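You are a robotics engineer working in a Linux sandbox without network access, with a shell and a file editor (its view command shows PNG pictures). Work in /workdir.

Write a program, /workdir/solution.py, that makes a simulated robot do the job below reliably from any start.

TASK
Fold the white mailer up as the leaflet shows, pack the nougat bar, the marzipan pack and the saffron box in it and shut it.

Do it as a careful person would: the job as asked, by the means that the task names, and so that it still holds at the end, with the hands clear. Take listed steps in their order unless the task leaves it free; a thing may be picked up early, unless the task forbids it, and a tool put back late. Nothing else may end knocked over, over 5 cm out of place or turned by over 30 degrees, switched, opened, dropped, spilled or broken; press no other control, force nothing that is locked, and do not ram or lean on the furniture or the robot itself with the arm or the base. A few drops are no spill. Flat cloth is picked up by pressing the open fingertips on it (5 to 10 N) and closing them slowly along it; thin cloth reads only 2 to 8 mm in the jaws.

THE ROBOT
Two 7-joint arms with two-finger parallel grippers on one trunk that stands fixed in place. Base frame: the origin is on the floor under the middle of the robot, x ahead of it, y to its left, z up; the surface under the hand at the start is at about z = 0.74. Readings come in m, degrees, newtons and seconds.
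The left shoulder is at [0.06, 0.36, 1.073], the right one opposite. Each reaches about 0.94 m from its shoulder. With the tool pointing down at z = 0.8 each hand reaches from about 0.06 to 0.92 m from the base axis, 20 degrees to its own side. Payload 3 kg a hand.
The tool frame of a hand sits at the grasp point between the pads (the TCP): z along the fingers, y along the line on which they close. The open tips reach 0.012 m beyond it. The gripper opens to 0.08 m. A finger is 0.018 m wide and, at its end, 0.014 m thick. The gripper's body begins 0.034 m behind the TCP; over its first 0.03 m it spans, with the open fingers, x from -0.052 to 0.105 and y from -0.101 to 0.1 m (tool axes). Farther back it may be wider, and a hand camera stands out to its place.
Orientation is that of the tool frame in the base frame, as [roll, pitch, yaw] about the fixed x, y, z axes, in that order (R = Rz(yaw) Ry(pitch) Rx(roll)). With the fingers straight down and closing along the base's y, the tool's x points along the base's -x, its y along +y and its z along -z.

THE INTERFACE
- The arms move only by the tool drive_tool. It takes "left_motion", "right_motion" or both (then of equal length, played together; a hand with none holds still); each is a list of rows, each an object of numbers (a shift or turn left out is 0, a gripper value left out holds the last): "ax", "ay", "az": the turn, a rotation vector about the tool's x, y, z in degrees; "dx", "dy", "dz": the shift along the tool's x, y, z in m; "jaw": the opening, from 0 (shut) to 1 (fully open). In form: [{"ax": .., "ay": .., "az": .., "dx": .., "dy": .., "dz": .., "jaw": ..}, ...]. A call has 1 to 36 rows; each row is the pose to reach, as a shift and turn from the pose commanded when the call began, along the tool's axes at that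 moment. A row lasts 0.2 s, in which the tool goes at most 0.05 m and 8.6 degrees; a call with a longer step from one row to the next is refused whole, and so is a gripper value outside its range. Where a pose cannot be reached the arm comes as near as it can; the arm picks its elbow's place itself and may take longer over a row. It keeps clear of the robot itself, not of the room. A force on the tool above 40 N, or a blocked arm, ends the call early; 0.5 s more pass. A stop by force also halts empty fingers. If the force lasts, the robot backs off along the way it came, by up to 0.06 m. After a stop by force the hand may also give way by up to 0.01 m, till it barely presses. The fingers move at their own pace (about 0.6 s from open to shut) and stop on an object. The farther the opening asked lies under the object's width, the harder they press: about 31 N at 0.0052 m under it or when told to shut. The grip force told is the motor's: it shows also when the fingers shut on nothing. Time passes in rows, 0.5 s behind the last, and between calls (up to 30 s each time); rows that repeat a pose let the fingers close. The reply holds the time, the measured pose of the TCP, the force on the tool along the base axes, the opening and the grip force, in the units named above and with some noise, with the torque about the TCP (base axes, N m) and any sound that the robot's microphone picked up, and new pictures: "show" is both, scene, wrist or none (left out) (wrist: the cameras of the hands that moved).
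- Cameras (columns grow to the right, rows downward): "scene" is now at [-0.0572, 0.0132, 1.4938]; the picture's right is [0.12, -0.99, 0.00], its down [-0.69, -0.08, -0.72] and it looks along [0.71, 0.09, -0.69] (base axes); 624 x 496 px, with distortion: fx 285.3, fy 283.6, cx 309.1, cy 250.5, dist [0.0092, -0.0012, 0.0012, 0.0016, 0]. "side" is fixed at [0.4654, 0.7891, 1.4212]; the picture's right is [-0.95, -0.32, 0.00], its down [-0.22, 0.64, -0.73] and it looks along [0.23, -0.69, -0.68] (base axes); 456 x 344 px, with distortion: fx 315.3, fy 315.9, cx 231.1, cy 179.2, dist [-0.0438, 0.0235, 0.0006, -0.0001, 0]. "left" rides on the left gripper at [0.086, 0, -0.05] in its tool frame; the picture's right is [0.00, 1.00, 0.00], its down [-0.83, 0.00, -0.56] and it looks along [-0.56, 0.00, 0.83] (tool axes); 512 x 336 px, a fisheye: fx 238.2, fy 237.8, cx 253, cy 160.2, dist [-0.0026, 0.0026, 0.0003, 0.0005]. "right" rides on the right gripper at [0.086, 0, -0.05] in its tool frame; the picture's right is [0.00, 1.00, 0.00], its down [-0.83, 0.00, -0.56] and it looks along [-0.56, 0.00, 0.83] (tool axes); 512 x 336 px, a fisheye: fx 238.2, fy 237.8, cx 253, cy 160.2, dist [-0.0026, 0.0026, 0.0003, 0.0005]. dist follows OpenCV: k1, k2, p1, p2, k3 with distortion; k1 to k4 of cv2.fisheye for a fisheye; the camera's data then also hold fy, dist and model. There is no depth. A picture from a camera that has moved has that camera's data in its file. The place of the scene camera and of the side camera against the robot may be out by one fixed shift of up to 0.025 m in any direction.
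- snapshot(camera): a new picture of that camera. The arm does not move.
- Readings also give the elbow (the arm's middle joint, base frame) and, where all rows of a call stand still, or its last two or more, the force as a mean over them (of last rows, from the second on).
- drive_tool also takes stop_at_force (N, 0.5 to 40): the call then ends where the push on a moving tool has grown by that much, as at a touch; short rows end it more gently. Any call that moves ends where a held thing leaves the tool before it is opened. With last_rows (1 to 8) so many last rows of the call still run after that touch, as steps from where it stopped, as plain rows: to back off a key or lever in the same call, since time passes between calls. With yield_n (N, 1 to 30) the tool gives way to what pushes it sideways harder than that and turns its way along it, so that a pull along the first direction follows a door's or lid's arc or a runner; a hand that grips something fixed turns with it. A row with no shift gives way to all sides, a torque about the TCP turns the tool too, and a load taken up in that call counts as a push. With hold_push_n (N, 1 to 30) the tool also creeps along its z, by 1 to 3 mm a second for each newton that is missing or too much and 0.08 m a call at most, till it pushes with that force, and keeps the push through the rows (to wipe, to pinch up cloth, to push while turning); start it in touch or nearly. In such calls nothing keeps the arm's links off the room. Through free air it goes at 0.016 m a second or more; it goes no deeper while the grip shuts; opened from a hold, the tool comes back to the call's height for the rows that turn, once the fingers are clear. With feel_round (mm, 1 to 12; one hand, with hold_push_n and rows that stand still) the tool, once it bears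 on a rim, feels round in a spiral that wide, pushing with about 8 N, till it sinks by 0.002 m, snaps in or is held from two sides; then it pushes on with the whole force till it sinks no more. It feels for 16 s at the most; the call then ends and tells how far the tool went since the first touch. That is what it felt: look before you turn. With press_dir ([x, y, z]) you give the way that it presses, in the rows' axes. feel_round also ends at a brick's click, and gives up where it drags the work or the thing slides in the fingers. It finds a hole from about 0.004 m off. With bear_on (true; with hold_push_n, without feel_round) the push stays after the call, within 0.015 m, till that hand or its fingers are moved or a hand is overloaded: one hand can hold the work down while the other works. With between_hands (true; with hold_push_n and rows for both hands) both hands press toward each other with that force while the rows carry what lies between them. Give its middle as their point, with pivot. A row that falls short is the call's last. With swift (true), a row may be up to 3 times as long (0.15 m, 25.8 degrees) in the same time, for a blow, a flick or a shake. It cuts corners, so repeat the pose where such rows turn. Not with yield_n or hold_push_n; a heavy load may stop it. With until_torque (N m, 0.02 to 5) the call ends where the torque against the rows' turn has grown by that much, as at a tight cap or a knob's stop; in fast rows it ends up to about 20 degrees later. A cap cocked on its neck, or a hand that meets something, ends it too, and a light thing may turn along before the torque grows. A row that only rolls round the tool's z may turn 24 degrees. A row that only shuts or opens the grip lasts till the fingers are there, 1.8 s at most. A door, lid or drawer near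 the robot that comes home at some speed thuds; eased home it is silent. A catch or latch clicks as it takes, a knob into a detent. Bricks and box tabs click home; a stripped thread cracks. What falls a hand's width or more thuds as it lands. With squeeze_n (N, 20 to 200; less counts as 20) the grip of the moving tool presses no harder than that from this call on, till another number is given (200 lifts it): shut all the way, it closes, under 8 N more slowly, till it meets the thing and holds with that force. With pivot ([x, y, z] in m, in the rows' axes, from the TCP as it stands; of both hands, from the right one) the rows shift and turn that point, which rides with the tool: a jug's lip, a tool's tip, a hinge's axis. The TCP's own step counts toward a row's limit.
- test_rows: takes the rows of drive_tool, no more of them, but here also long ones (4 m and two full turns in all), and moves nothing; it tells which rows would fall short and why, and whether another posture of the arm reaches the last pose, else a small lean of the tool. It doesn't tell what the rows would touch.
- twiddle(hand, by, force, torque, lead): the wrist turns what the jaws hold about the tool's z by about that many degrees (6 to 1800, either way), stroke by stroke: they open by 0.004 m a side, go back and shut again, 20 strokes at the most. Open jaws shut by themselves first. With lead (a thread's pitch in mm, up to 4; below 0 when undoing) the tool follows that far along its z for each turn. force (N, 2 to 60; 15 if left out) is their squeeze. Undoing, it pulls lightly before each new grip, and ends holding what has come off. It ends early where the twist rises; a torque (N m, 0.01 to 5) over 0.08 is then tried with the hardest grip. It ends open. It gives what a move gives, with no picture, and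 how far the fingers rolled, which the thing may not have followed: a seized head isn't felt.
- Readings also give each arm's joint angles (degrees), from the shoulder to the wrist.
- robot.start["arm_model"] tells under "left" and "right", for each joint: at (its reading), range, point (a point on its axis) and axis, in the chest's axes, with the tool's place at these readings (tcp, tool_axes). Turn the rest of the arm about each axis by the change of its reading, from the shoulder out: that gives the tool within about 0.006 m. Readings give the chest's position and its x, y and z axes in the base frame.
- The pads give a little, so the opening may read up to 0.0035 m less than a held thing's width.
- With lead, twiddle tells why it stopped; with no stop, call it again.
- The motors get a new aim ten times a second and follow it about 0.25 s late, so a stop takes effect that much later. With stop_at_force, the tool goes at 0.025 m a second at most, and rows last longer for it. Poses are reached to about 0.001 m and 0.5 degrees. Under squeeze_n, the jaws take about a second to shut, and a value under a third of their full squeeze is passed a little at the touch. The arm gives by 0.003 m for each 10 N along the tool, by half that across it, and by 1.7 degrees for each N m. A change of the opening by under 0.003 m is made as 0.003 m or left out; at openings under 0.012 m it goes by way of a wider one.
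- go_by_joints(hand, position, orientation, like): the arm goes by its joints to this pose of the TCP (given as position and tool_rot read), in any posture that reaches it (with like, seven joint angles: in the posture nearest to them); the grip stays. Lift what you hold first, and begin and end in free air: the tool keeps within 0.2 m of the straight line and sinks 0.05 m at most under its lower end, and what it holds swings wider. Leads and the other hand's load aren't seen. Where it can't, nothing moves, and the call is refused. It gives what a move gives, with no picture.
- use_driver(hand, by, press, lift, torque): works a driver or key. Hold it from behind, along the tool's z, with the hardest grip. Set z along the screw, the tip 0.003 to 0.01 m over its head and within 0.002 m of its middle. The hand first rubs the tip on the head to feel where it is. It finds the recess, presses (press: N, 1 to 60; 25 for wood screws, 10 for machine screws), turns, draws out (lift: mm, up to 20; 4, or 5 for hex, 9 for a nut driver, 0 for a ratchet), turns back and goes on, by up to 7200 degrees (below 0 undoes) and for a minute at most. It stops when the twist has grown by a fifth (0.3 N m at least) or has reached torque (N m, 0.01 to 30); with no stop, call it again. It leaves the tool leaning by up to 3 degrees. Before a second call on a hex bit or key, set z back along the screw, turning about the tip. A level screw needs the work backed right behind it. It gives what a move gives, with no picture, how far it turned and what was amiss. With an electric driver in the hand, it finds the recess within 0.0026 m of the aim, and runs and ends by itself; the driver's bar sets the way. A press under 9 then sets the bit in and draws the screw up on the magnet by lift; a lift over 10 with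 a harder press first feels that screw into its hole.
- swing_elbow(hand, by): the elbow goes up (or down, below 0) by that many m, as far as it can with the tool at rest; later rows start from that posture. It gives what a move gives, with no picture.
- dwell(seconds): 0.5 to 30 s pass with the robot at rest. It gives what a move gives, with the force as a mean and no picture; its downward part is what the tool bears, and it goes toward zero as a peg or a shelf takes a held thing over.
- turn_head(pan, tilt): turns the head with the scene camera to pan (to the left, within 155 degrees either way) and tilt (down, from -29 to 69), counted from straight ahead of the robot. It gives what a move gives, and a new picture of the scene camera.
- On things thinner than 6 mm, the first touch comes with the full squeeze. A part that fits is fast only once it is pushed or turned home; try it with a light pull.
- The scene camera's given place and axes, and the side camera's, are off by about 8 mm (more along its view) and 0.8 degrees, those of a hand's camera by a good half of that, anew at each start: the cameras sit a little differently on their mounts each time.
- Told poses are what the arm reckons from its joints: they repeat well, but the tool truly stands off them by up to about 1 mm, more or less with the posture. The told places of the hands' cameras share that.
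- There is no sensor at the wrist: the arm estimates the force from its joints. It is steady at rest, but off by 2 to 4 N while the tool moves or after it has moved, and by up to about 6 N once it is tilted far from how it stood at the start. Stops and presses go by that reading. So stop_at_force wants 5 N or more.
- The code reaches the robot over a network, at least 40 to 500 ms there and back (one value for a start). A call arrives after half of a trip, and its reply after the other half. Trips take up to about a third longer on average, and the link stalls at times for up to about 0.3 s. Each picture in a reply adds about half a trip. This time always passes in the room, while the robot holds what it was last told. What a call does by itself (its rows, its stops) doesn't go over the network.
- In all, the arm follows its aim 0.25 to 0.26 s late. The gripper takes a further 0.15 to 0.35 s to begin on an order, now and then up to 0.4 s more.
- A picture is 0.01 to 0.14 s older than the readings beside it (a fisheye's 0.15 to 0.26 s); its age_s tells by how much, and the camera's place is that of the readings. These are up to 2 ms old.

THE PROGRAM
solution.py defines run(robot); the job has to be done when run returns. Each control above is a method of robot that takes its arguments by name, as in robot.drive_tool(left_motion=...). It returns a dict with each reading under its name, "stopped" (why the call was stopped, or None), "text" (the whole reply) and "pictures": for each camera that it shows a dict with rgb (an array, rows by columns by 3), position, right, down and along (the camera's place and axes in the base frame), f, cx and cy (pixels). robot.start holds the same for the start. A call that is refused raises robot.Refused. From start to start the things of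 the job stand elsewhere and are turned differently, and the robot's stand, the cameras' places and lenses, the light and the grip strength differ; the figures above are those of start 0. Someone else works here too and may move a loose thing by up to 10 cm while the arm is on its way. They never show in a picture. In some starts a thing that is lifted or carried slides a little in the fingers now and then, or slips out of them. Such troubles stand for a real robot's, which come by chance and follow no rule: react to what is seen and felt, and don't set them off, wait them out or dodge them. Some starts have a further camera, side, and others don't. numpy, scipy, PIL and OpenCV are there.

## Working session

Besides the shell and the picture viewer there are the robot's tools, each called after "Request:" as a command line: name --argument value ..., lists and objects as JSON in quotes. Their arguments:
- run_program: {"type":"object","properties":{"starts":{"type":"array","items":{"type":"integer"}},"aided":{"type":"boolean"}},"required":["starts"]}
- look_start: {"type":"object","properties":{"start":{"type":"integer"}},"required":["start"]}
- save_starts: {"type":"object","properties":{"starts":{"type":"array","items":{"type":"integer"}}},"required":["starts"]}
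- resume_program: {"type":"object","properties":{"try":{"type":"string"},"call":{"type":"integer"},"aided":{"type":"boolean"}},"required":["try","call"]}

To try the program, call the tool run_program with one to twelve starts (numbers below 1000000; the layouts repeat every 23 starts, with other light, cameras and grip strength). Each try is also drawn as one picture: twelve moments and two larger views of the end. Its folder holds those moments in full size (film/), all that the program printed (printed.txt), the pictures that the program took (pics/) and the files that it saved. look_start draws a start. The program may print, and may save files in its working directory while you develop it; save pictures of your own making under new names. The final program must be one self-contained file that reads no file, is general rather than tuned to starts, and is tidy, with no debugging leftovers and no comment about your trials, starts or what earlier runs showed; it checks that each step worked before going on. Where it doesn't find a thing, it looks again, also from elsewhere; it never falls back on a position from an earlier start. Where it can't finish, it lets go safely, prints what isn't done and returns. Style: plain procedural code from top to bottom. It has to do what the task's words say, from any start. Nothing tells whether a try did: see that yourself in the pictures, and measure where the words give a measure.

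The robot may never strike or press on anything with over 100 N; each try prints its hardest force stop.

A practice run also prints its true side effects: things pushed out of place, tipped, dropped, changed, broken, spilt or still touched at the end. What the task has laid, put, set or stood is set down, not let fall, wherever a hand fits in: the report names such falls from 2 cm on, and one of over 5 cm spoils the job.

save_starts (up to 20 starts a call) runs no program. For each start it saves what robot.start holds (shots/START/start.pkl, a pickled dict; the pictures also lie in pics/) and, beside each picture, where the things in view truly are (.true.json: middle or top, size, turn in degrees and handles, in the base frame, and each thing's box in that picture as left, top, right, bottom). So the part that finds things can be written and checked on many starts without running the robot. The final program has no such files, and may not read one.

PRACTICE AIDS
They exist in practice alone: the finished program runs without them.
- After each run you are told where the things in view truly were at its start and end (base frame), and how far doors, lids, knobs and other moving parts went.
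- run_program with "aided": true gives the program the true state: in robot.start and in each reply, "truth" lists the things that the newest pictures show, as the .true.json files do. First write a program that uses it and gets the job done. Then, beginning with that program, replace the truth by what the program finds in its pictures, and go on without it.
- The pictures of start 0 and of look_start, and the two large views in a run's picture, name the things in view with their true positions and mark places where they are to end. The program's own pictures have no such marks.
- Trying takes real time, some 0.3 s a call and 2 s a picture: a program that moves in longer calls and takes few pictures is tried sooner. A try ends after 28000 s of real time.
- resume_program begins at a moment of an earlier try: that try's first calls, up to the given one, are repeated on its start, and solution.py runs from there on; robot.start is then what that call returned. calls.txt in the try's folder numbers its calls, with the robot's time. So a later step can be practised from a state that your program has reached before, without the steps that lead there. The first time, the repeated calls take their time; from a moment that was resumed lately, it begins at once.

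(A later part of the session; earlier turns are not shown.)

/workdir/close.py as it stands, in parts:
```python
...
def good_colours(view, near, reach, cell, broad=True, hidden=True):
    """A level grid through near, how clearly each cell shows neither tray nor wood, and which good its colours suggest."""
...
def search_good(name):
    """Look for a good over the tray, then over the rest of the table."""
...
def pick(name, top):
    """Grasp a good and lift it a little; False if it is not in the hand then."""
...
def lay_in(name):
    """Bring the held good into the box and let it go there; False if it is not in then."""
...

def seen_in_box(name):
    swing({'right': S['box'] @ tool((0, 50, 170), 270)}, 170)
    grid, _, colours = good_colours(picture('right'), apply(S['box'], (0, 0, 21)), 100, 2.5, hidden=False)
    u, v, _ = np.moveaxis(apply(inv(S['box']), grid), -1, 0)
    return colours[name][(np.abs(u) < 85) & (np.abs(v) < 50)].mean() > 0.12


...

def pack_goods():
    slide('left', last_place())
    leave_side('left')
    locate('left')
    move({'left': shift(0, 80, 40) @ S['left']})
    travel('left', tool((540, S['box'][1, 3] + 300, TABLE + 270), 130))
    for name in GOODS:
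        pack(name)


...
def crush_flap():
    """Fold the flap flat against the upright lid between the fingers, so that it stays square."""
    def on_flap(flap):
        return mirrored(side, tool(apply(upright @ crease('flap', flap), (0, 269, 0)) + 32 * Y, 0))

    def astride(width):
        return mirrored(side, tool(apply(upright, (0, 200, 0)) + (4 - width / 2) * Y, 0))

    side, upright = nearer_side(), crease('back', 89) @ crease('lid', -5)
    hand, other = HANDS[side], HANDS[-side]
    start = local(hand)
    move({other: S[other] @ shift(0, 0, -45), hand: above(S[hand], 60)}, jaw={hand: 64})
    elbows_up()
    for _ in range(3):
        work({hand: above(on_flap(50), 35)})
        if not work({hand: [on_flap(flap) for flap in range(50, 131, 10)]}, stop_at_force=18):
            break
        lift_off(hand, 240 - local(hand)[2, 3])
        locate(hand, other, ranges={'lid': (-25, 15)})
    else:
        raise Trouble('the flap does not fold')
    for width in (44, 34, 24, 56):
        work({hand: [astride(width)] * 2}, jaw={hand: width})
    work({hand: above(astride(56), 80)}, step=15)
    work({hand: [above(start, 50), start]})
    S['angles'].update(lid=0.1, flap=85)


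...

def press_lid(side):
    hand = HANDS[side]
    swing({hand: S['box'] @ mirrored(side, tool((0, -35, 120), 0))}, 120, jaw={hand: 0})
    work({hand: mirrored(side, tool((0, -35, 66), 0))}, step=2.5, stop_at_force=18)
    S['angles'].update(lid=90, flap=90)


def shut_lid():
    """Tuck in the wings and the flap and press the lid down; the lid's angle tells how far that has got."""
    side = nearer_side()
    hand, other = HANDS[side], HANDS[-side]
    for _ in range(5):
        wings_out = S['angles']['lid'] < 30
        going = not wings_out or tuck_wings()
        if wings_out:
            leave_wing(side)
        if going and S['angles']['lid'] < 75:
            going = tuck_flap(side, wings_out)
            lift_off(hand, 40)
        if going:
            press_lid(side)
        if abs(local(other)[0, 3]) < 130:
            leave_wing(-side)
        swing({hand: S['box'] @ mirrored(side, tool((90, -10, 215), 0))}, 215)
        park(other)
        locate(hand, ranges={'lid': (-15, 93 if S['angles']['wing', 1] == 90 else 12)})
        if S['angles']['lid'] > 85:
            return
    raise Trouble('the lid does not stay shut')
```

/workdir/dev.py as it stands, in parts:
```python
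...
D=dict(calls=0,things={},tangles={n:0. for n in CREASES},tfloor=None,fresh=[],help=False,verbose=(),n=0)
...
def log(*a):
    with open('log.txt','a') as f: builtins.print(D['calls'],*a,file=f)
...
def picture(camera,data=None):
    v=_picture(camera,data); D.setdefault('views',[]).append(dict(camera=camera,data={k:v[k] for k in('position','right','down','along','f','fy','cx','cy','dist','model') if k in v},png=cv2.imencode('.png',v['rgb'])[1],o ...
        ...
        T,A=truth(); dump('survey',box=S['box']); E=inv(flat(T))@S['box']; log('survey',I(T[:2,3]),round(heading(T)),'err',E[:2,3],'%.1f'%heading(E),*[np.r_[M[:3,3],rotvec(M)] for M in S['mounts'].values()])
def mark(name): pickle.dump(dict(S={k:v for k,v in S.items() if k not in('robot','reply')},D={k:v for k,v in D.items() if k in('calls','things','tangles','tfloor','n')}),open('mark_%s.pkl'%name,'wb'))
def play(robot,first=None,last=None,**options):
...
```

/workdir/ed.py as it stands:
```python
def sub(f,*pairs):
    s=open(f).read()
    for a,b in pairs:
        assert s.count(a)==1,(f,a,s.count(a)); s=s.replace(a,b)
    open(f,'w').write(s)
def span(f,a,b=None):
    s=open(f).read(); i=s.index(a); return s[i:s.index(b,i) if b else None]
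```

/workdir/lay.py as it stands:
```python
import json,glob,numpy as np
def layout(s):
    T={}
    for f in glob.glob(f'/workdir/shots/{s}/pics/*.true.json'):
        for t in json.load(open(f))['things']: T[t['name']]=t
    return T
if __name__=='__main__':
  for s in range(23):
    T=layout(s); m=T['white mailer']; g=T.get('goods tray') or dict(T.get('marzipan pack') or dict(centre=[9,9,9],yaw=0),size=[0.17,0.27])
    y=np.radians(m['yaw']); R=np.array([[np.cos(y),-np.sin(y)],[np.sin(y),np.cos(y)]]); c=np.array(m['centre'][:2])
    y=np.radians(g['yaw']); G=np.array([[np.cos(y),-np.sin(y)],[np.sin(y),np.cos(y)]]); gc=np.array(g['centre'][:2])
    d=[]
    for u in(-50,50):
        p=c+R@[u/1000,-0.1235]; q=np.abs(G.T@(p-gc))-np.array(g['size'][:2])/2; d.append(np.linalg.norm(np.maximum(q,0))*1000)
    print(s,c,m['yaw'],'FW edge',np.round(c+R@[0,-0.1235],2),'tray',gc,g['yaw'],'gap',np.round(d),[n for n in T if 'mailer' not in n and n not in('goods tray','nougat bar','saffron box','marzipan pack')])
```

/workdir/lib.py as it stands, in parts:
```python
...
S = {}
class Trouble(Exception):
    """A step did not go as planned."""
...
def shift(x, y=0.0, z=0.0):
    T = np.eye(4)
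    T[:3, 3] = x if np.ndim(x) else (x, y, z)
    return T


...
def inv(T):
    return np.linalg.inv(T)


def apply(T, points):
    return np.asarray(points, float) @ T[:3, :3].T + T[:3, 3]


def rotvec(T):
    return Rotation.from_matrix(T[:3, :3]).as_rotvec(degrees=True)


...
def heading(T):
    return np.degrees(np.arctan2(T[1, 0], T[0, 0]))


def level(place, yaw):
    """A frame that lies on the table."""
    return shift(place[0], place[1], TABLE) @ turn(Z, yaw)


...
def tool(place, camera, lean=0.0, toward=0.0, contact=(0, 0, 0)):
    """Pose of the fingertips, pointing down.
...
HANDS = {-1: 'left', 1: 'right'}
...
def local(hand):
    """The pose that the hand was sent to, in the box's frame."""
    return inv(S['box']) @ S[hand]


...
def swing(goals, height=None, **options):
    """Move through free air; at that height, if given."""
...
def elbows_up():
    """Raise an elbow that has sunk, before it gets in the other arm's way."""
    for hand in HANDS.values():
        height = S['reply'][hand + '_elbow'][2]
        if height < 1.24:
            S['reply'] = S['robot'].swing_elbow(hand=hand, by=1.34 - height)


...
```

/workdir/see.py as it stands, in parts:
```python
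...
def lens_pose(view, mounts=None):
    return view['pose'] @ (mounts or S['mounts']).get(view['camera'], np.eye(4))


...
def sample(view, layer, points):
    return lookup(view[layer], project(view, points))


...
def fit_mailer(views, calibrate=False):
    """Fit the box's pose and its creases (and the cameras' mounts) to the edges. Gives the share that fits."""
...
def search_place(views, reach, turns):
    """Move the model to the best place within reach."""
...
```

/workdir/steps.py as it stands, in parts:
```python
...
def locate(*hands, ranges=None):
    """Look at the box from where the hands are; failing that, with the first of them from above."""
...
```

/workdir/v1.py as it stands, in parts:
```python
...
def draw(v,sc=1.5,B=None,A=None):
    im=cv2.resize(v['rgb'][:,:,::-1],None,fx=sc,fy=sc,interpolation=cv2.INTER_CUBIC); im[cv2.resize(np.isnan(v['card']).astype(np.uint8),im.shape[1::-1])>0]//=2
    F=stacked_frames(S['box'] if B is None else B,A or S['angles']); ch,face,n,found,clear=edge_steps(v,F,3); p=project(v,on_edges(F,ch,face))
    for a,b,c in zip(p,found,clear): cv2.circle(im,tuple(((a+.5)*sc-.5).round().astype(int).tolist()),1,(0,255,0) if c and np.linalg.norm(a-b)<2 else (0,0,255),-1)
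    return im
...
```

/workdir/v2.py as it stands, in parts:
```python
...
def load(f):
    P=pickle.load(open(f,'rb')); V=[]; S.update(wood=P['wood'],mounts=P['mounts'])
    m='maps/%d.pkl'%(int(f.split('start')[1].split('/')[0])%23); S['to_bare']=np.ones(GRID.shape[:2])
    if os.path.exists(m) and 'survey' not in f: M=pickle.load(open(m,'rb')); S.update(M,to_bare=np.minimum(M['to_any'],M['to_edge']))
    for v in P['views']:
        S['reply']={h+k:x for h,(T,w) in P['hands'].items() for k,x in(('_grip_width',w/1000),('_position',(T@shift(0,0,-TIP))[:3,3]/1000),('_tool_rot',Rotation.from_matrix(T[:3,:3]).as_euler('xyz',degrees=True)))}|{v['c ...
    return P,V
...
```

View /workdir/m.png

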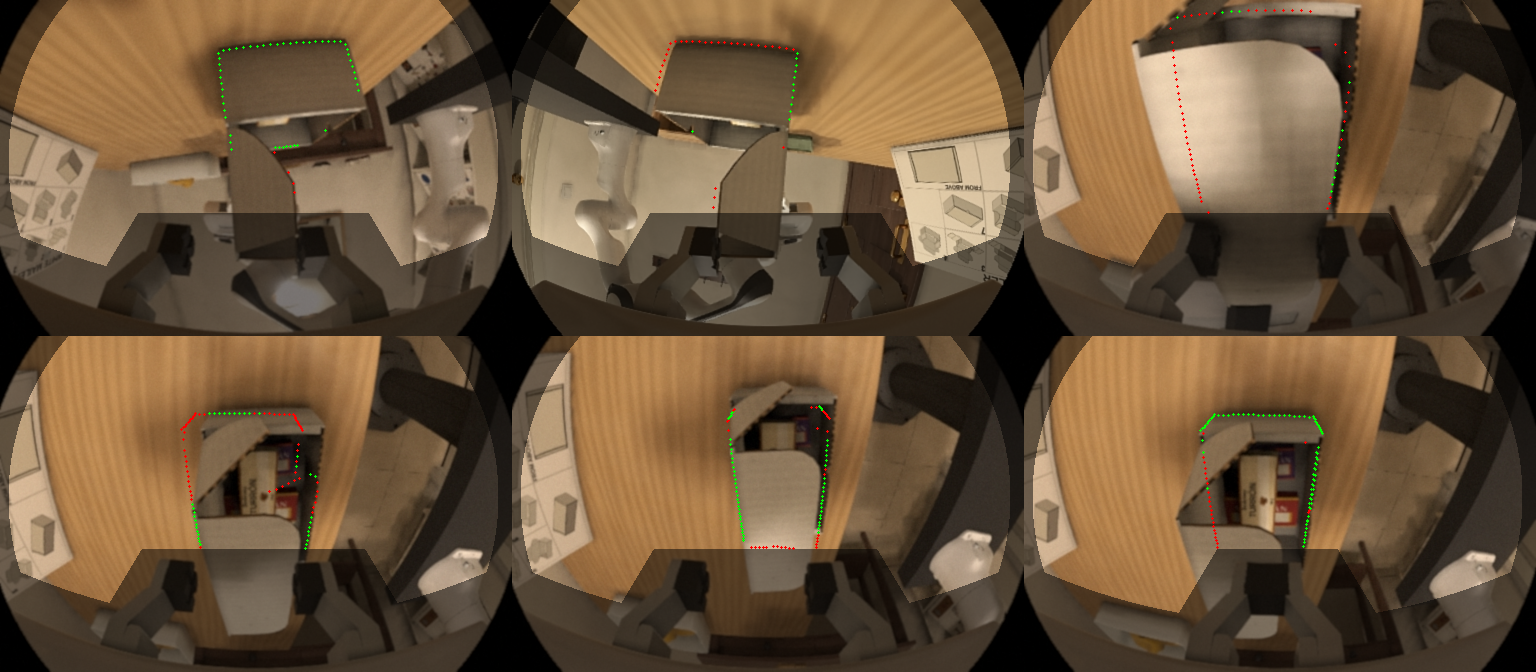

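```bash
cd /workdir && cat v1.py | head -30; cat > z1.py <<'E'
from v2 import *
f=glob.glob('runs/108*/look_36*')[0]; P,V=load(f); V=V[-2:]
S.update(box=level(P['tfloor'][:3,3],heading(P['tfloor'])),angles=dict(P['angles']))
rows=[]
for v in V:
    a=draw(v,3)[60:480,450:1150]; c=cv2.resize(np.nan_to_num(v['card']),None,fx=3,fy=3)[60:480,450:1150]; c=np.repeat(np.clip(c*255,0,255).astype(np.uint8)[...,None],3,2); rows.append(np.hstack([a,c]))
cv2.imwrite('m.png',np.vstack(rows))
print(fit_mailer(V),(inv(P['tfloor'])@S['box'])[:3,3],{k:v for k,v in S['shown'].items() if v[1]})
for reach,turns in((4,0),(24,6)):
    S.update(box=P['box'],angles=dict(P['angles'])); search_place(V,reach,turns); print((inv(P['tfloor'])@S['box'])[:3,3]); print(fit_mailer(V),(inv(P['tfloor'])@S['box'])[:3,3],rotvec(inv(P['tfloor'])@S['box']),{k:v for k,v in S['shown'].items() if v[1]})
E
python3 z1.py
```

```text
import pickle,time,sys
from lay import layout
exec(open('lib.py').read()); exec(open('see.py').read())
np.set_printoptions(precision=1,suppress=True,linewidth=200)
def start(s):
    st=pickle.load(open(f'shots/{s}/start.pkl','rb')); S.update(reply=st,wood={},mounts={},angles={n:0. for n in PANELS})
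    return {c:picture(c,d) for c,d in st['pictures'].items()}
def draw(v,sc=1.5,B=None,A=None):
    im=cv2.resize(v['rgb'][:,:,::-1],None,fx=sc,fy=sc,interpolation=cv2.INTER_CUBIC); im[cv2.resize(np.isnan(v['card']).astype(np.uint8),im.shape[1::-1])>0]//=2
    F=stacked_frames(S['box'] if B is None else B,A or S['angles']); ch,face,n,found,clear=edge_steps(v,F,3); p=project(v,on_edges(F,ch,face))
    for a,b,c in zip(p,found,clear): cv2.circle(im,tuple(((a+.5)*sc-.5).round().astype(int).tolist()),1,(0,255,0) if c and np.linalg.norm(a-b)<2 else (0,0,255),-1)
    return im
if __name__=='__main__':
  ims=[]
  for s in range(23):
    t=time.time(); V=start(s); m=layout(s)['white mailer']; T=level(np.array(m['centre'])*1000,m['yaw'])
    sc=find_flat_blank([V[c] for c in('scene','left','right')]); D=inv(T)@S['box']; t1=time.time()-t
    q=fit_mailer([V['left'],V['right']],calibrate=True); E=inv(T)@S['box']
    print(s,'%.2f'%sc,D[:2,3],'%.0f'%heading(D),'| %.2f'%q,E[:3,3],'%.1f'%heading(E),'t %.1f %.1f'%(t1,time.time()-t-t1))
    if s in(3,10,14): ims.append(np.hstack([draw(V['left']),draw(V['right'])]))
  cv2.imwrite('m.png',np.vstack(ims))
0.6105263157894737 [-6.4 -0.3  0.4] {'front': (np.int64(2), np.int64(2)), ('outer', -1): (np.int64(10), np.int64(39)), ('inner', -1): (np.int64(4), np.int64(4)), ('wing', -1): (np.int64(0), np.int64(3)), ('outer', 1): (np.int64(35), np.int64(39)), ('wing', 1): (np.int64(7), np.int64(8))}
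[-0.2  1.   0.4]
0.6105263157894737 [-6.4 -0.2  0.4] [-0.4 -0.   0.4] {'front': (np.int64(2), np.int64(2)), ('outer', -1): (np.int64(10), np.int64(39)), ('inner', -1): (np.int64(4), np.int64(4)), ('wing', -1): (np.int64(0), np.int64(3)), ('outer', 1): (np.int64(35), np.int64(39)), ('wing', 1): (np.int64(7), np.int64(8))}
[-0.2  1.   0.4]
0.6105263157894737 [-6.4 -0.2  0.4] [-0.4 -0.   0.4] {'front': (np.int64(2), np.int64(2)), ('outer', -1): (np.int64(10), np.int64(39)), ('inner', -1): (np.int64(4), np.int64(4)), ('wing', -1): (np.int64(0), np.int64(3)), ('outer', 1): (np.int64(35), np.int64(39)), ('wing', 1): (np.int64(7), np.int64(8))}
```

View /workdir/m.png

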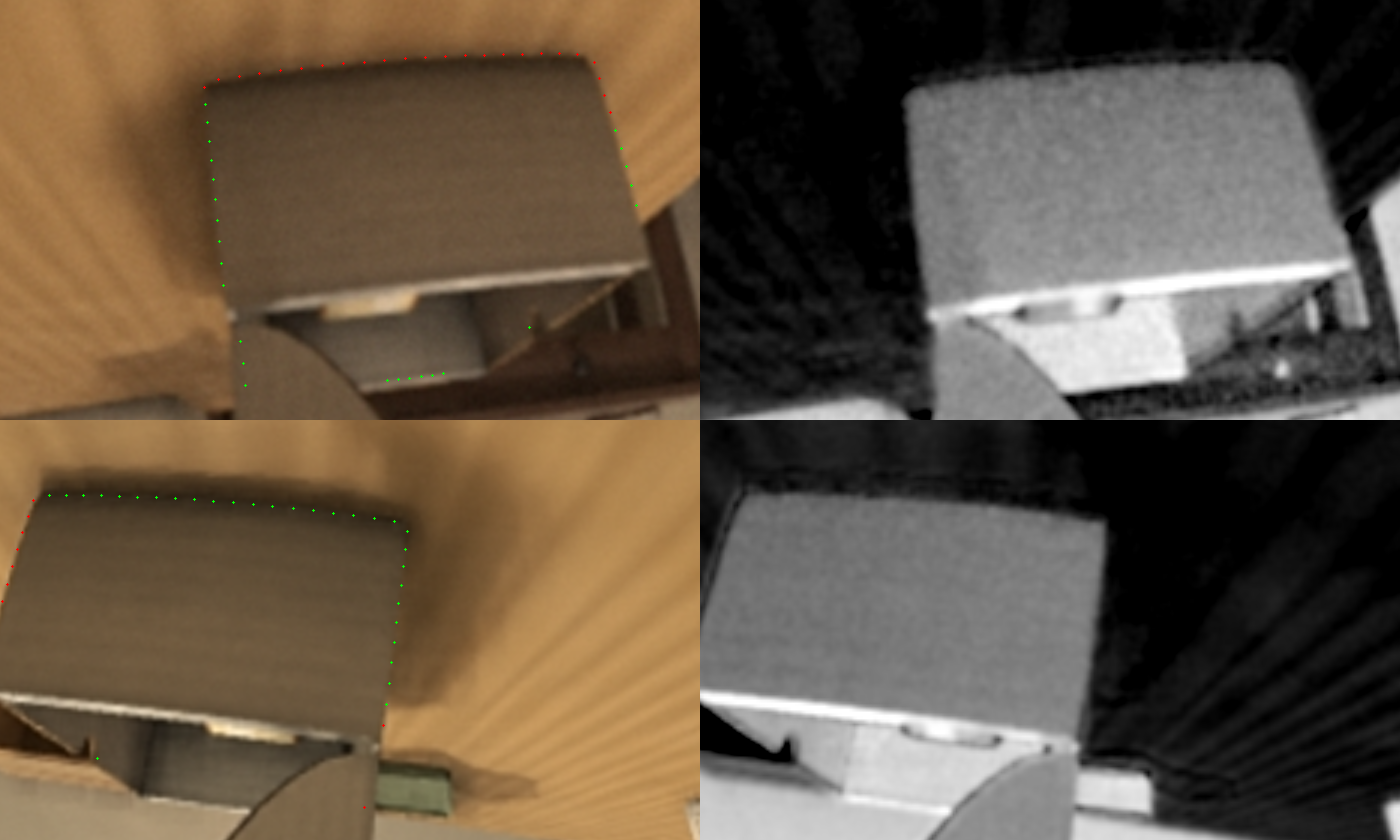

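```bash
cd /workdir && for r in runs/09[6-9]* runs/10*; do grep -hE "^[0-9]+ (fold_wings|tuck_wings) " $r/log.txt 2>/dev/null | cut -c1-70 | tr '\n' '|' | sed "s#^#${r:5} #" ; echo; done | grep wings | cut -c1-200
```

```text
096_start2 288 fold_wings ok 115/221 was [ 2 -1] 0 err [0.7 0.2] 0.5    |301 tuck_wings ok 94/158 was [ 0 -4] 0 err [-0.8 -0.4] -0.1    |
096_start8 307 fold_wings ok 109/205 was [ 0 -2] -0 err [-1.3  0.5] 0.3    |320 tuck_wings ok 111/192 was [-2 -3] 0 err [-0.4  0.6] -0.1    |
097_start14 286 fold_wings FAIL 96/218 was [ 1 -1] 1 err [ 0.9 -0.6] 0.7    |
098_start12 252 fold_wings ok 107/124 was [ 1 -1] 0 err [-0.4 -1.6] -0.2    |265 tuck_wings ok 80/95 was [-1 -2] 0 err [-2.2 -1.9] -0.2    |
099_start1 259 fold_wings ok 81/111 was [0 0] 0 err [-0.7  0.2] 1.8    |272 tuck_wings ok 82/117 was [-1 -3] 1 err [-2.5 -1.7] 0.6    |
099_start16 251 fold_wings ok 80/89 was [ 0 -2] 0 err [-0.8 -0.9] 0.7   rI=87(+3) |264 tuck_wings ok 63/109 was [ -3 -10] -3 err [-1.7 -1.4] -0.6   rI=87|288 tuck_wings ok 81/116 was [ 0 -2] 0 err [3.
099_start6 264 fold_wings ok 100/120 was [0 0] 1 err [-0.6 -0.9] 0.4   rT=93(-3) |277 tuck_wings ok 84/98 was [-1 -3] 0 err [-1.2 -0.6] -0.2   rT=93(-3)|
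101_start0 346 fold_wings ok 84/101 was [ 1 -1] 1 err [-2.  -1.7] 1.5   rT=93(-3)|359 tuck_wings ok 72/107 was [-2 -3] 2 err [-4.  -0.9] 0.5   rI=87(+3)|
101_start17 334 fold_wings ok 80/93 was [-1  0] 0 err [-2.1 -0.8] -0.8   rI=87(+3)|347 tuck_wings ok 86/130 was [-2 -2] -1 err [-1.1 -0.3] -0.3   rI=87(+|
101_start3 342 fold_wings ok 89/111 was [0 0] 2 err [-0.3 -0.4] -0.6   TF=47(+4) |355 tuck_wings ok 67/95 was [ 0 -5] -0 err [-2.6 -0.9] 0.2   rW=46(+3)|
101_start4 341 fold_wings ok 87/93 was [-1  0] 1 err [-0.5 -0.3] 1.6    |354 tuck_wings ok 76/98 was [-1 -2] 1 err [-2.  -0.8] -0.0    |
102_start13 304 fold_wings ok 113/117 was [-1 -1] -1 err [-1.5 -0.8] -0.2   rT=93(|317 tuck_wings ok 81/93 was [-2 -2] -0 err [-0.9 -1.5] -0.7   rT=93(-3|
102_start5 377 fold_wings ok 91/110 was [2 1] 1 err [-1.5 -0.7] 0.8    |391 tuck_wings ok 76/103 was [-3 -7] 0 err [-0.6 -0.8] -0.0    |405 tuck_wings ok 79/89 was [-1  1] -1 err [-0.6  0.3] -0.4   lT
102_start7 309 fold_wings ok 81/96 was [ 1 -1] 2 err [-0.2 -1.7] -0.2   lW=50(-3)|322 tuck_wings ok 77/87 was [ 0 -3] -0 err [-2.2 -1.5] 0.0    |
102_start9 296 fold_wings ok 74/83 was [-1  0] -0 err [-1.1 -0.8] 0.4   rI=87(+3)|309 tuck_wings ok 79/103 was [-2 -7] 0 err [-0.6 -1.1] -0.2   rI=87(+3|
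103_start5 410 tuck_wings ok 78/114 was [ -5 -11] 2 err [-0.4 -0.7] 0.1   lW=51(-|
104_start27 253 fold_wings ok 78/88 was [-1 -1] 1 err [-1.7 -1.4] -0.2   rI=87(+3)|266 tuck_wings ok 74/99 was [-2 -3] 0 err [-1.7 -0.5] 0.1   rI=87(+3) |
104_start29 255 fold_wings ok 86/118 was [0 0] 1 err [-0.9 -0.8] -0.5   TF=47(+4) |268 tuck_wings ok 68/100 was [ 0 -5] -0 err [-3.1 -1. ] -0.1   rI=87(+|
104_start34 253 fold_wings ok 86/94 was [ 1 -2] 0 err [-1.8 -0.6] 0.4    |266 tuck_wings ok 70/100 was [-2 -3] 0 err [-2.9  0.2] -0.5    |
105_start38 253 fold_wings ok 76/84 was [ 0 -1] 2 err [ 0.  -0.3] -0.2   TF=46(+5)|266 tuck_wings ok 68/93 was [ 0 -2] -0 err [-1.2 -0.1] -0.2   rI=87(+3|
105_start56 266 fold_wings ok 108/120 was [ 1 -2] 1 err [ 0.7 -2.9] -1.4   rT=93(-|279 tuck_wings ok 58/80 was [ 1 -5] -1 err [-4.  -0.4] 0.3   lW=49(-3)|
105_start60 259 fold_wings ok 87/102 was [-2 -1] -1 err [-0.3 -0.9] -0.7    |272 tuck_wings ok 67/91 was [ 0 -4] -0 err [-0.6 -0.3] -0.8    |
106_start60 276 tuck_wings ok 63/94 was [ 2 -4] 0 err [-0.5 -0.1] -0.6    |
107_start42 256 fold_wings ok 85/92 was [2 0] 4 err [1.8 1.2] 2.4   TF=44(+7) lW=5|270 tuck_wings ok 80/113 was [ 2 -2] 2 err [-2.2  0.5] 0.9   lW=51(-4)|
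107_start43 251 fold_wings ok 104/135 was [ 0 -1] 1 err [-0.3 -0.2] -0.8   rI=87(+|264 tuck_wings ok 83/98 was [ 0 -1] -0 err [-1.7 -0.1] 0.1   rI=87(+3)|
107_start44 252 fold_wings ok 88/105 was [2 1] 3 err [-1.  -0.2] -0.8   TF=48(+3) |265 tuck_wings ok 78/124 was [-1 -3] -1 err [0.  0.2] -0.2    |
107_start45 261 fold_wings ok 75/97 was [ 0 -1] -0 err [-1.6 -2. ] 0.3    |274 tuck_wings ok 90/113 was [-2 -4] -0 err [-2.3 -0.9] -0.0    |
108_start41 271 fold_wings ok 79/97 was [2 1] 0 err [-0.2  0.6] -0.5   rI=87(+3) |284 tuck_wings ok 59/96 was [ 0 -3] -0 err [-6.4 -0.3] 0.4   rI=87(+3)|
```

```bash
cd /workdir && cat > t6.py <<'E'
from v2 import *
import v1,os
exec(open('steps.py').read(),v1.__dict__); exec(open('close.py').read(),v1.__dict__)
out=[]
for f in sorted(glob.glob('runs/09[0-9]*/look_*_shut_lid.pkl')+glob.glob('runs/10*/look_*_shut_lid.pkl')):
    P,V=load(f); v=V[-1]; S['box']=P['box']; T=P['tfloor']; A=P['tangles']
    cam=apply(inv(T),lens_pose(v)[:3,3])
    g=apply(P['box'],np.stack(np.broadcast_arrays(*np.mgrid[-85:85:2,-60:60:2],20),-1)); t=np.nan_to_num(sample(v,'tint',g))
    red=((t[...,0]>0.15)&(t[...,1]>-0.35)); pur=t[...,1]<-0.42
    out.append((round(A['lid']),'%s %s red %.3f purple %.3f'%(f[5:-13],cam.round(),ndimage.binary_opening(red,iterations=2).mean(),ndimage.binary_opening(pur,iterations=2).mean())))
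for a,s in sorted(out):
    if a<88 or '0.000 purple 0.000' not in s: print(a,s)
print(len(out))
E
python3 t6.py
```

```text
-4 099_start16/look_36 [179. -15. 274.] red 0.094 purple 0.000
8 099_start16/look_34 [179.  23. 274.] red 0.022 purple 0.000
8 102_start5/look_40 [177.  14. 274.] red 0.031 purple 0.009
8 102_start5/look_42 [176.  22. 274.] red 0.022 purple 0.010
8 102_start5/look_44 [178.  11. 273.] red 0.033 purple 0.013
8 108_start41/look_38 [165.   5. 280.] red 0.046 purple 0.013
8 108_start41/look_39 [146.  17. 324.] red 0.000 purple 0.014
8 108_start41/look_40 [170. -11. 277.] red 0.082 purple 0.031
82 099_start6/look_34 [173.  -1. 277.] red 0.000 purple 0.000
82 101_start4/look_37 [169. -22. 273.] red 0.000 purple 0.000
83 099_start6/look_35 [174.  -7. 277.] red 0.000 purple 0.000
83 099_start6/look_36 [173.  -6. 277.] red 0.000 purple 0.000
83 099_start6/look_37 [173.  -8. 278.] red 0.000 purple 0.000
83 099_start6/look_38 [173.  -6. 278.] red 0.000 purple 0.000
83 101_start4/look_38 [170. -17. 273.] red 0.000 purple 0.000
83 101_start4/look_39 [171. -17. 273.] red 0.000 purple 0.000
83 101_start4/look_40 [170. -16. 273.] red 0.000 purple 0.000
84 101_start4/look_41 [170. -17. 272.] red 0.000 purple 0.000
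44
```

```bash
cd /workdir && python3 - <<'E'
import glob,pickle
for f in sorted(glob.glob('runs/0[6-9]*/look_*.pkl')+glob.glob('runs/1*/look_*.pkl')):
    if not any(k in f for k in('shut','tuck','press')): continue
    P=pickle.load(open(f,'rb')); a=P['tangles'].get('lid',0)
    if 20<a<80 and 'tuck_flap' not in f: print(f,round(a),round(P['tangles'][('wing',1)]),round(P['tangles']['flap']))
E
```

```text
(no output)
```

```bash
cd /workdir && python3 - <<'E'
from ed import sub,span
sub('close.py',
(span('close.py','def seen_in_box(name):','def pack_goods():'),
'''def shown_in_box(hand, *names):
    """How much of the box's floor has the colours of these goods, as the hand's camera sees it."""
    grid, _, colours = good_colours(picture(hand), apply(S['box'], (0, 0, 21)), 100, 2.5, hidden=False)
    u, v, _ = np.moveaxis(apply(inv(S['box']), grid), -1, 0)
    return sum(colours[name][(np.abs(u) < 85) & (np.abs(v) < 50)].mean() for name in names)


def pack(name):
    for _ in range(7):
        top = search_good(name)
        if top is None:
            swing({'right': S['box'] @ tool((0, 50, 170), 270)}, 170)
            if shown_in_box('right', name) > 0.12:
                return
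        elif pick(name, top) and lay_in(name):
            return
    raise Trouble('the %s could not be packed' % name)


'''),
('''    elbows_up()
    locate('right', 'left')
''','''    elbows_up()
    expected = S['box']
    locate('right', 'left')
    across = (inv(S['box']) @ expected)[0, 3]
    S['box'] = S['box'] @ shift(0.75 * across * (abs(across) < 12))  # from the sides, small shifts across can hardly be told
'''),
('''def press_lid(side):
''','''def press_lid(side):
    """Press on the lid's front; False if the fingers do not get down to the box's top."""
'''),
('''    S['angles'].update(lid=90, flap=90)
''','''    S['angles'].update(lid=90, flap=90)
    return local(hand)[2, 3] < 76
'''),
('''        if going:
            press_lid(side)
''','''        going = going and press_lid(side)
'''),
('''        locate(hand, ranges={'lid': (-15, 93 if S['angles']['wing', 1] == 90 else 12)})
        if S['angles']['lid'] > 85:
''','''        gaping = shown_in_box(hand, 'marzipan pack', 'saffron box') > 0.03
        S['angles'].update({('wing', each): 48 if gaping else 90 for each in HANDS})
        locate(hand, ranges={'lid': (-15, 15) if gaping else (36, 93)})
        if going and S['angles']['lid'] > 85:
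'''))
E
cat > t6.py <<'E'
from v2 import *
import v1,os
exec(open('steps.py').read(),v1.__dict__); exec(open('close.py').read(),v1.__dict__)
out=[]; pic=v1.picture
for f in sorted(sum([glob.glob('runs/%s*/look_*_shut_lid.pkl'%a) for a in sys.argv[1:]],[])):
    P,V=load(f); v=V[-1]; S['box']=P['box']; T=P['tfloor']; A=P['tangles']
    v1.picture=lambda h:v; s=v1.shown_in_box('right','marzipan pack','saffron box'); v1.picture=pic
    out.append((round(A['lid']),'%s %.3f'%(f[5:-13],s)))
for a,s in sorted(out):
    if a<80 or '0.000' not in s: print(a,s)
print(len(out))
E
python3 t6.py 09 10; grep -h "press_lid/shut" runs/09[6-9]*/moves.txt runs/10*/moves.txt | grep -v swing | cut -c1-120 | sed 's/F\[[^]]*\]//g' | awk '{$1="";$2="";print}' | cut -c1-60 | paste - - - | head -20
```

```text
  l[-157 9 139] w40 r[ 0 -35 80] w0 [ 44 29 -49 123 71 73 -1	  l[-398 -61 280] w40 r[ -1 -35 67] w0 [ 11 -10 -28 135 -6 5	  l[-400 -62 280] w40 r[ 0 -35 67] w0 [ 11 -10 -28 135 -6 54
  l[ 1 -35 67] w0 r[155 13 140] w40 [ 53 19 -27 141 22 23 -7	  l[ 0 -35 67] w0 r[ 501 -110 281] w40 [ 33 17 -9 141 7 22 -	  l[ 1 -35 67] w0 r[ 502 -106 279] w40 [ 17 17 5 141 -3 22 -
  l[ 0 -35 67] w0 r[154 11 140] w40 [ 61 28 -34 129 31 31 -8	  l[-156 9 139] w40 r[ 0 -35 68] w0 [ 23 23 -23 122 64 62 -1	  l[-154 13 139] w40 r[ 0 -36 68] w0 [ 61 22 -58 136 76 66 -
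  l[-155 11 140] w40 r[ 0 -35 83] w0 [ 41 27 -45 123 69 71 -	  l[-399 -53 282] w40 r[ 0 -34 83] w0 [ 10 -10 -26 134 -6 54	  l[-400 -55 280] w40 r[ 0 -34 83] w0 [ 10 -10 -26 135 -5 54
  l[-400 -51 280] w40 r[ 0 -35 83] w0 [ 10 -10 -26 135 -5 54	  l[-400 -52 280] w40 r[ 0 -35 83] w0 [ 10 -10 -26 135 -5 54	  l[-154 10 140] w40 r[ 0 -35 67] w0 [ 49 29 -54 126 73 74 -
  l[-156 12 139] w40 r[ 0 -35 67] w0 [ 43 30 -51 122 70 77 -	  l[ 0 -35 67] w0 r[155 10 141] w40 [ 100 50 -72 141 73 49 -	  l[-155 9 141] w40 r[ 0 -34 83] w0 [ 40 26 -44 124 68 71 -1
  l[-400 -64 281] w40 r[ 0 -34 83] w0 [ 7 -10 -23 135 -4 54 	  l[-399 -65 280] w40 r[ 0 -34 83] w0 [ 7 -10 -23 135 -4 54 	  l[-399 -64 280] w40 r[ 0 -34 83] w0 [ 7 -10 -23 135 -4 54 
  l[-399 -64 280] w40 r[ 0 -34 83] w0 [ 7 -10 -23 135 -4 54 	  l[-157 11 140] w40 r[ -1 -35 68] w0 [ 47 29 -51 124 72 74 	  l[-154 12 140] w40 r[ 0 -35 67] w0 [ 15 9 -14 140 62 55 -1
  l[-156 10 140] w40 r[ -1 -35 67] w0 [ 45 29 -51 123 71 75 	  l[-155 10 140] w40 r[ 0 -35 67] w0 [ 45 27 -49 125 71 72 -	  l[-155 8 140] w40 r[ 0 -36 67] w0 [ 42 27 -46 123 69 72 -1
  l[-157 10 140] w40 r[ 0 -35 67] w0 [ 43 29 -48 123 70 74 -	  l[-157 8 139] w40 r[ 0 -35 68] w0 [ 13 25 -6 117 60 56 -1	  l[ 0 -35 67] w0 r[154 12 140] w40 [ 28 15 -5 145 4 20 -63]
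  l[-156 7 141] w40 r[ 0 -35 68] w0 [ 42 28 -47 122 70 74 -1	  l[-154 14 140] w40 r[ 0 -35 67] w0 [ 112 -6 -126 148 47 55	  l[-157 5 140] w40 r[ 0 -36 68] w0 [ -26 30 34 117 40 47 -1
  l[-156 10 140] w40 r[ 0 -34 67] w0 [ 14 25 -6 117 60 57 -1	  l[-155 11 140] w40 r[ 0 -35 67] w0 [ 45 34 -55 121 70 81 -	  l[ 0 -35 67] w0 r[156 12 139] w40 [ 49 25 -25 131 23 28 -8
  l[-379 -8 280] w40 r[ -3 -33 124] w0 [ 9 -10 -26 134 -5 54		Traceback (most recent call last):
  File "/workdir/t6.py", line 7, in <module>
    v1.picture=lambda h:v; s=v1.shown_in_box('right','marzipan pack','saffron box'); v1.picture=pic
                             ~~~~~~~~~~~~~~~^^^^^^^^^^^^^^^^^^^^^^^^^^^^^^^^^^^^^^^
  File "<string>", line 186, in shown_in_box
  File "<string>", line 24, in good_colours
KeyError: 'angles'
```

```bash
cd /workdir && sed -i "s/S\['box'\]=P\['box'\];/S['box']=P['box']; S['angles']=P['angles'];/" t6.py && python3 t6.py 09 10
```

```text
-4 099_start16/look_36 0.552
8 099_start16/look_34 0.298
8 102_start5/look_40 0.471
8 102_start5/look_42 0.420
8 102_start5/look_44 0.480
8 108_start41/look_38 0.475
8 108_start41/look_39 0.259
8 108_start41/look_40 0.796
44
```

```bash
cd /workdir && python3 - <<'E'
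from ed import sub
sub('dev.py',('def mark(name):','''_tf,_tw,_aw=tuck_flap,tuck_wings,astride_wing
def fault(n):
    if D.get('faults',[0])[:1]==[n]: D['faults'].pop(0); log('FAULT',n); return True
def tuck_flap(side,held): return False if not D.get('off') and fault('flap') else _tf(side,held)
def tuck_wings(): D['off']=-8 if fault('wings') else 0; return _tw()
def astride_wing(*a): return shift(D.get('off',0))@_aw(*a)
def mark(name):'''))
E
./mk "goods=True,faults=['wings','flap']" 108_start41 shut_lid
```

```text
108_start41 call 280
```

Request:
resume_program --try "108_start41" --call 280 --aided true

```text
start 41: the program ran to its end; ended at 746 s after 59 calls; force stops 0; side effects: none; picture: runs/109_start41/film.png
truly, at the start (base frame, m): white mailer middle [0.581, 0.266, 0.741], turned -57.0 degrees; nougat bar middle [0.676, -0.208, 0.754], turned -78.0 degrees; white mailer inside top [0.584, 0.268, 0.743], turned -57.0 degrees; marzipan pack middle [0.593, -0.225, 0.755], turned -78.0 degrees; saffron box middle [0.51, -0.243, 0.754], turned -78.0 degrees; goods tray middle [0.593, -0.225, 0.746], turned -78.0 degrees; white mailer front wall middle [0.506, 0.218, 0.741], turned to 0.0 degrees (shut 90.0, open 0.0); white mailer left front ear middle [0.442, 0.319, 0.741], turned to -0.0 degrees (shut 90.0, open 0.0); white mailer left outer wall middle [0.51, 0.377, 0.741], turned to -0.0 degrees (shut 90.0, open 0.0); white mailer right front ear middle [0.571, 0.117, 0.741], turned to -0.0 degrees (shut 90.0, open 0.0); white mailer left wall top middle [0.49, 0.408, 0.741], turned to 0.0 degrees (shut 90.0, open 0.0); white mailer right outer wall middle [0.652, 0.155, 0.741], turned to -0.0 degrees (shut 90.0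, open 0.0); white mailer back wall middle [0.657, 0.315, 0.741], turned to -0.0 degrees (shut 90.0, open 0.0); white mailer right inner wall middle [0.692, 0.093, 0.741], turned to 0.0 degrees (shut 90.0, open 0.0); white mailer left inner wall middle [0.47, 0.439, 0.741], turned to 0.0 degrees (shut 90.0, open 0.0); white mailer left back ear middle [0.591, 0.415, 0.741], turned to 0.0 degrees (shut 90.0, open 0.0)
truly, at the end (base frame, m): white mailer middle [0.483, 0.134, 0.741], turned -104.0 degrees; nougat bar middle [0.676, -0.208, 0.754], turned -78.0 degrees; white mailer inside top [0.487, 0.133, 0.743], turned -104.0 degrees; marzipan pack middle [0.492, 0.167, 0.752], turned 167.0 degrees; saffron box middle [0.501, -0.211, 0.754], turned -77.0 degrees; white mailer tuck flap middle [0.631, 0.097, 0.896], turned to 51.7 degrees (shut 90.0, open 0.0); white mailer lid middle [0.582, 0.109, 0.837], turned to -59.0 degrees (shut 90.0, open 0.0); white mailer right wall top middle [0.459, 0.042, 0.808], turned to 92.1 degrees (shut 90.0, open 0.0); white mailer right lid wing middle [0.555, 0.0, 0.837], turned to -1.3 degrees (shut 90.0, open 0.0); white mailer left wall top middle [0.506, 0.226, 0.809], turned to 88.7 degrees (shut 90.0, open 0.0); white mailer left lid wing middle [0.61, 0.217, 0.837], turned to 0.1 degrees (shut 90.0, open 0.0); white mailer back wall middle [0.537, 0.12, 0.775], turned to 90.7 degrees (shut 90.0, open 0.0); white mailer front wall middle [0.428, 0.148, 0.775], turned to 89.4 degrees (shut 90.0, open 0.0); white mailer right inner wall middle [0.46, 0.045, 0.775], turned to 87.3 degrees (shut 90.0, open 0.0); white mailer right outer wall middle [0.459, 0.038, 0.775], turned to 89.6 degrees (shut 90.0, open 0.0); white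 mailer left inner wall middle [0.505, 0.223, 0.776], turned to 90.7 degrees (shut 90.0, open 0.0)
truly, parts that move: white mailer front wall turns from 90 (shut) to 0 (open) degrees: 0 at the start, 0 to 89.4 on the way, 89.4 at the end; white mailer left front ear turns from 90 (shut) to 0 (open) degrees: -0 at the start, -0 to 89.5 on the way, 89.5 at the end; white mailer left outer wall turns from 90 (shut) to 0 (open) degrees: -0 at the start, -0 to 89.6 on the way, 89.6 at the end; white mailer right front ear turns from 90 (shut) to 0 (open) degrees: -0 at the start, -0 to 89.5 on the way, 89.5 at the end; white mailer left wall top turns from 90 (shut) to 0 (open) degrees: 0 at the start, 0 to 88.7 on the way, 88.7 at the end; white mailer right outer wall turns from 90 (shut) to 0 (open) degrees: -0 at the start, -0 to 89.9 on the way, 89.6 at the end; white mailer back wall turns from 90 (shut) to 0 (open) degrees: -0 at the start, -0 to 90.8 on the way, 90.7 at the end; white mailer right inner wall turns from 90 (shut) to 0 (open) degrees: 0 at the start, 0 to 95 on the way, 87.3 at the end
```

```bash
cd /workdir && ./mk "faults=['wings','flap']"
```

```text
(no output)
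```

Request:
run_program --starts '[64,48]' --aided true

```text
start 64: the program ran to its end; ended at 714 s after 312 calls; force stops 0; side effects: none; picture: runs/110_start64/film.png
truly, at the start (base frame, m): white mailer middle [0.581, 0.266, 0.741], turned -57.0 degrees; nougat bar middle [0.676, -0.208, 0.754], turned -78.0 degrees; white mailer inside top [0.584, 0.268, 0.743], turned -57.0 degrees; marzipan pack middle [0.593, -0.225, 0.755], turned -78.0 degrees; saffron box middle [0.51, -0.243, 0.754], turned -78.0 degrees; white mailer front wall middle [0.506, 0.218, 0.741], turned to 0.0 degrees (shut 90.0, open 0.0); white mailer right front ear middle [0.571, 0.117, 0.741], turned to -0.0 degrees (shut 90.0, open 0.0); white mailer right outer wall middle [0.652, 0.155, 0.741], turned to -0.0 degrees (shut 90.0, open 0.0); white mailer right wall top middle [0.672, 0.124, 0.741], turned to 0.0 degrees (shut 90.0, open 0.0); white mailer back wall middle [0.657, 0.315, 0.741], turned to -0.0 degrees (shut 90.0, open 0.0); white mailer left front ear middle [0.442, 0.319, 0.741], turned to -0.0 degrees (shut 90.0, open 0.0); white mailer right back ear middle [0.72, 0.213, 0.741], turned to 0.0 degrees (shut 90.0, open 0.0); white mailer left outer wall middle [0.51, 0.377, 0.741], turned to -0.0 degrees (shut 90.0, open 0.0); white mailer right inner wall middle [0.692, 0.093, 0.741], turned to 0.0 degrees (shut 90.0, open 0.0); goods tray middle [0.593, -0.225, 0.746], turned -78.0 degrees; white mailer left wall top middle [0.49, 0.408, 0.741], turned to 0.0 degrees (shut 90.0, open 0.0)
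truly, at the end (base frame, m): white mailer middle [0.562, 0.109, 0.741], turned -91.0 degrees; nougat bar middle [0.568, 0.109, 0.769], turned -93.0 degrees; white mailer inside top [0.566, 0.109, 0.743], turned -91.0 degrees; marzipan pack middle [0.566, 0.143, 0.752], turned 179.0 degrees; saffron box middle [0.554, 0.07, 0.751], turned 179.0 degrees; white mailer right wall top middle [0.56, 0.014, 0.808], turned to 92.2 degrees (shut 90.0, open 0.0); white mailer lid middle [0.562, 0.109, 0.807], turned to 90.6 degrees (shut 90.0, open 0.0); white mailer right lid wing middle [0.561, 0.022, 0.782], turned to 89.1 degrees (shut 90.0, open 0.0); white mailer right inner wall middle [0.56, 0.018, 0.775], turned to 87.2 degrees (shut 90.0, open 0.0); white mailer right outer wall middle [0.56, 0.01, 0.775], turned to 89.6 degrees (shut 90.0, open 0.0); white mailer right front ear middle [0.529, 0.014, 0.774], turned to 89.5 degrees (shut 90.0, open 0.0); white mailer right back ear middle [0.591, 0.013, 0.773], turned to 89.5 degrees (shut 90.0, open 0.0); white mailer tuck flap middle [0.508, 0.11, 0.775], turned to 89.1 degrees (shut 90.0, open 0.0); white mailer front wall middle [0.505, 0.11, 0.775], turned to 89.2 degrees (shut 90.0, open 0.0); white mailer back wall middle [0.618, 0.108, 0.775], turned to 91.1 degrees (shut 90.0, open 0.0); white mailer left wall top middle [0.563, 0.204, 0.809], turned to 90.3 degrees (shut 90.0, open 0.0)
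truly, parts that move: white mailer front wall turns from 90 (shut) to 0 (open) degrees: 0 at the start, 0 to 154.7 on the way, 89.2 at the end; white mailer right front ear turns from 90 (shut) to 0 (open) degrees: -0 at the start, -46.2 to 170.4 on the way, 89.5 at the end; white mailer right outer wall turns from 90 (shut) to 0 (open) degrees: -0 at the start, -0 to 90.4 on the way, 89.6 at the end; white mailer right wall top turns from 90 (shut) to 0 (open) degrees: 0 at the start, -0.1 to 98.2 on the way, 92.2 at the end; white mailer back wall turns from 90 (shut) to 0 (open) degrees: -0 at the start, -0 to 91.7 on the way, 91.1 at the end; white mailer left front ear turns from 90 (shut) to 0 (open) degrees: -0 at the start, -46.2 to 164.5 on the way, 89.5 at the end; white mailer right back ear turns from 90 (shut) to 0 (open) degrees: 0 at the start, 0 to 172 on the way, 89.5 at the end; white mailer left outer wall turns from 90 (shut) to 0 (open) degrees: -0 at the start, -0 to 90.4 on the way, 89.6 at the end

start 48: the program ran to its end; ended at 89 s after 44 calls; force stops 1, the hardest at 40 N; side effects: parcel lid is still touched; picture: runs/110_start48/film.png
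truly, at the start (base frame, m): white mailer middle [0.589, 0.194, 0.741], turned -89.0 degrees; nougat bar middle [0.673, -0.262, 0.754], turned -85.0 degrees; white mailer inside top [0.593, 0.194, 0.743], turned -89.0 degrees; marzipan pack middle [0.588, -0.269, 0.755], turned -85.0 degrees; saffron box middle [0.503, -0.277, 0.754], turned -85.0 degrees; white mailer front wall middle [0.5, 0.192, 0.741], turned to 0.0 degrees (shut 90.0, open 0.0); white mailer back wall middle [0.68, 0.196, 0.741], turned to -0.0 degrees (shut 90.0, open 0.0); white mailer left outer wall middle [0.587, 0.326, 0.741], turned to -0.0 degrees (shut 90.0, open 0.0); white mailer left front ear middle [0.498, 0.313, 0.741], turned to -0.0 degrees (shut 90.0, open 0.0); white mailer right outer wall middle [0.592, 0.062, 0.741], turned to -0.0 degrees (shut 90.0, open 0.0); white mailer right front ear middle [0.503, 0.072, 0.741], turned to -0.0 degrees (shut 90.0, open 0.0); white mailer left back ear middle [0.676, 0.316, 0.741], turned to 0.0 degrees (shut 90.0, open 0.0); white mailer left wall top middle [0.586, 0.363, 0.741], turned to 0.0 degrees (shut 90.0, open 0.0); white mailer right back ear middle [0.681, 0.076, 0.741], turned to 0.0 degrees (shut 90.0, open 0.0); white mailer right wall top middle [0.593, 0.026, 0.741], turned to 0.0 degrees (shut 90.0, open 0.0); white mailer left inner wall middle [0.585, 0.399, 0.741], turned to 0.0 degrees (shut 90.0, open 0.0)
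truly, at the end (base frame, m): white mailer middle [0.574, 0.093, 0.755], turned -18.0 degrees; nougat bar middle [0.673, -0.262, 0.754], turned -85.0 degrees; white mailer inside top [0.576, 0.097, 0.756], turned -18.0 degrees; marzipan pack middle [0.588, -0.269, 0.755], turned -85.0 degrees; saffron box middle [0.503, -0.277, 0.754], turned -85.0 degrees; white mailer lid middle [0.629, 0.261, 0.742], turned to 0.2 degrees (shut 90.0, open 0.0); white mailer tuck flap middle [0.655, 0.342, 0.742], turned to 1.3 degrees (shut 90.0, open 0.0); white mailer right lid wing middle [0.736, 0.227, 0.742], turned to 0.2 degrees (shut 90.0, open 0.0); white mailer front wall middle [0.553, 0.027, 0.799], turned to 49.3 degrees (shut 90.0, open 0.0); white mailer right front ear middle [0.667, -0.01, 0.798], turned to 0.0 degrees (shut 90.0, open 0.0); white mailer back wall middle [0.602, 0.177, 0.742], turned to 13.8 degrees (shut 90.0, open 0.0); white mailer right back ear middle [0.716, 0.139, 0.742], turned to 0.0 degrees (shut 90.0, open 0.0); white mailer left lid wing middle [0.523, 0.296, 0.742], turned to 0.1 degrees (shut 90.0, open 0.0); white mailer right outer wall middle [0.7, 0.052, 0.755], turned to 0.1 degrees (shut 90.0, open 0.0); white mailer left back ear middle [0.487, 0.213, 0.742], turned to 0.0 degrees (shut 90.0, open 0.0); white mailer left front ear middle [0.439, 0.064, 0.798], turned to 0.0 degrees (shut 90.0, open 0.0)
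truly, parts that move: white mailer front wall turns from 90 (shut) to 0 (open) degrees: 0 at the start, 0 to 89.3 on the way, 49.3 at the end; white mailer back wall turns from 90 (shut) to 0 (open) degrees: -0 at the start, -0 to 40.8 on the way, 13.8 at the end; white mailer left outer wall turns from 90 (shut) to 0 (open) degrees: -0 at the start, -0 to -0 on the way, 0 at the end; white mailer left front ear turns from 90 (shut) to 0 (open) degrees: -0 at the start, -0 to -0 on the way, 0 at the end; white mailer right outer wall turns from 90 (shut) to 0 (open) degrees: -0 at the start, -0 to 0.3 on the way, 0.1 at the end; white mailer right front ear turns from 90 (shut) to 0 (open) degrees: -0 at the start, -0 to -0 on the way, 0 at the end; white mailer left back ear turns from 90 (shut) to 0 (open) degrees: 0 at the start, 0 to 0 on the way, 0 at the end; white mailer left wall top turns from 90 (shut) to 0 (open) degrees: 0 at the start, 0 to 0 on the way, -0 at the end
```

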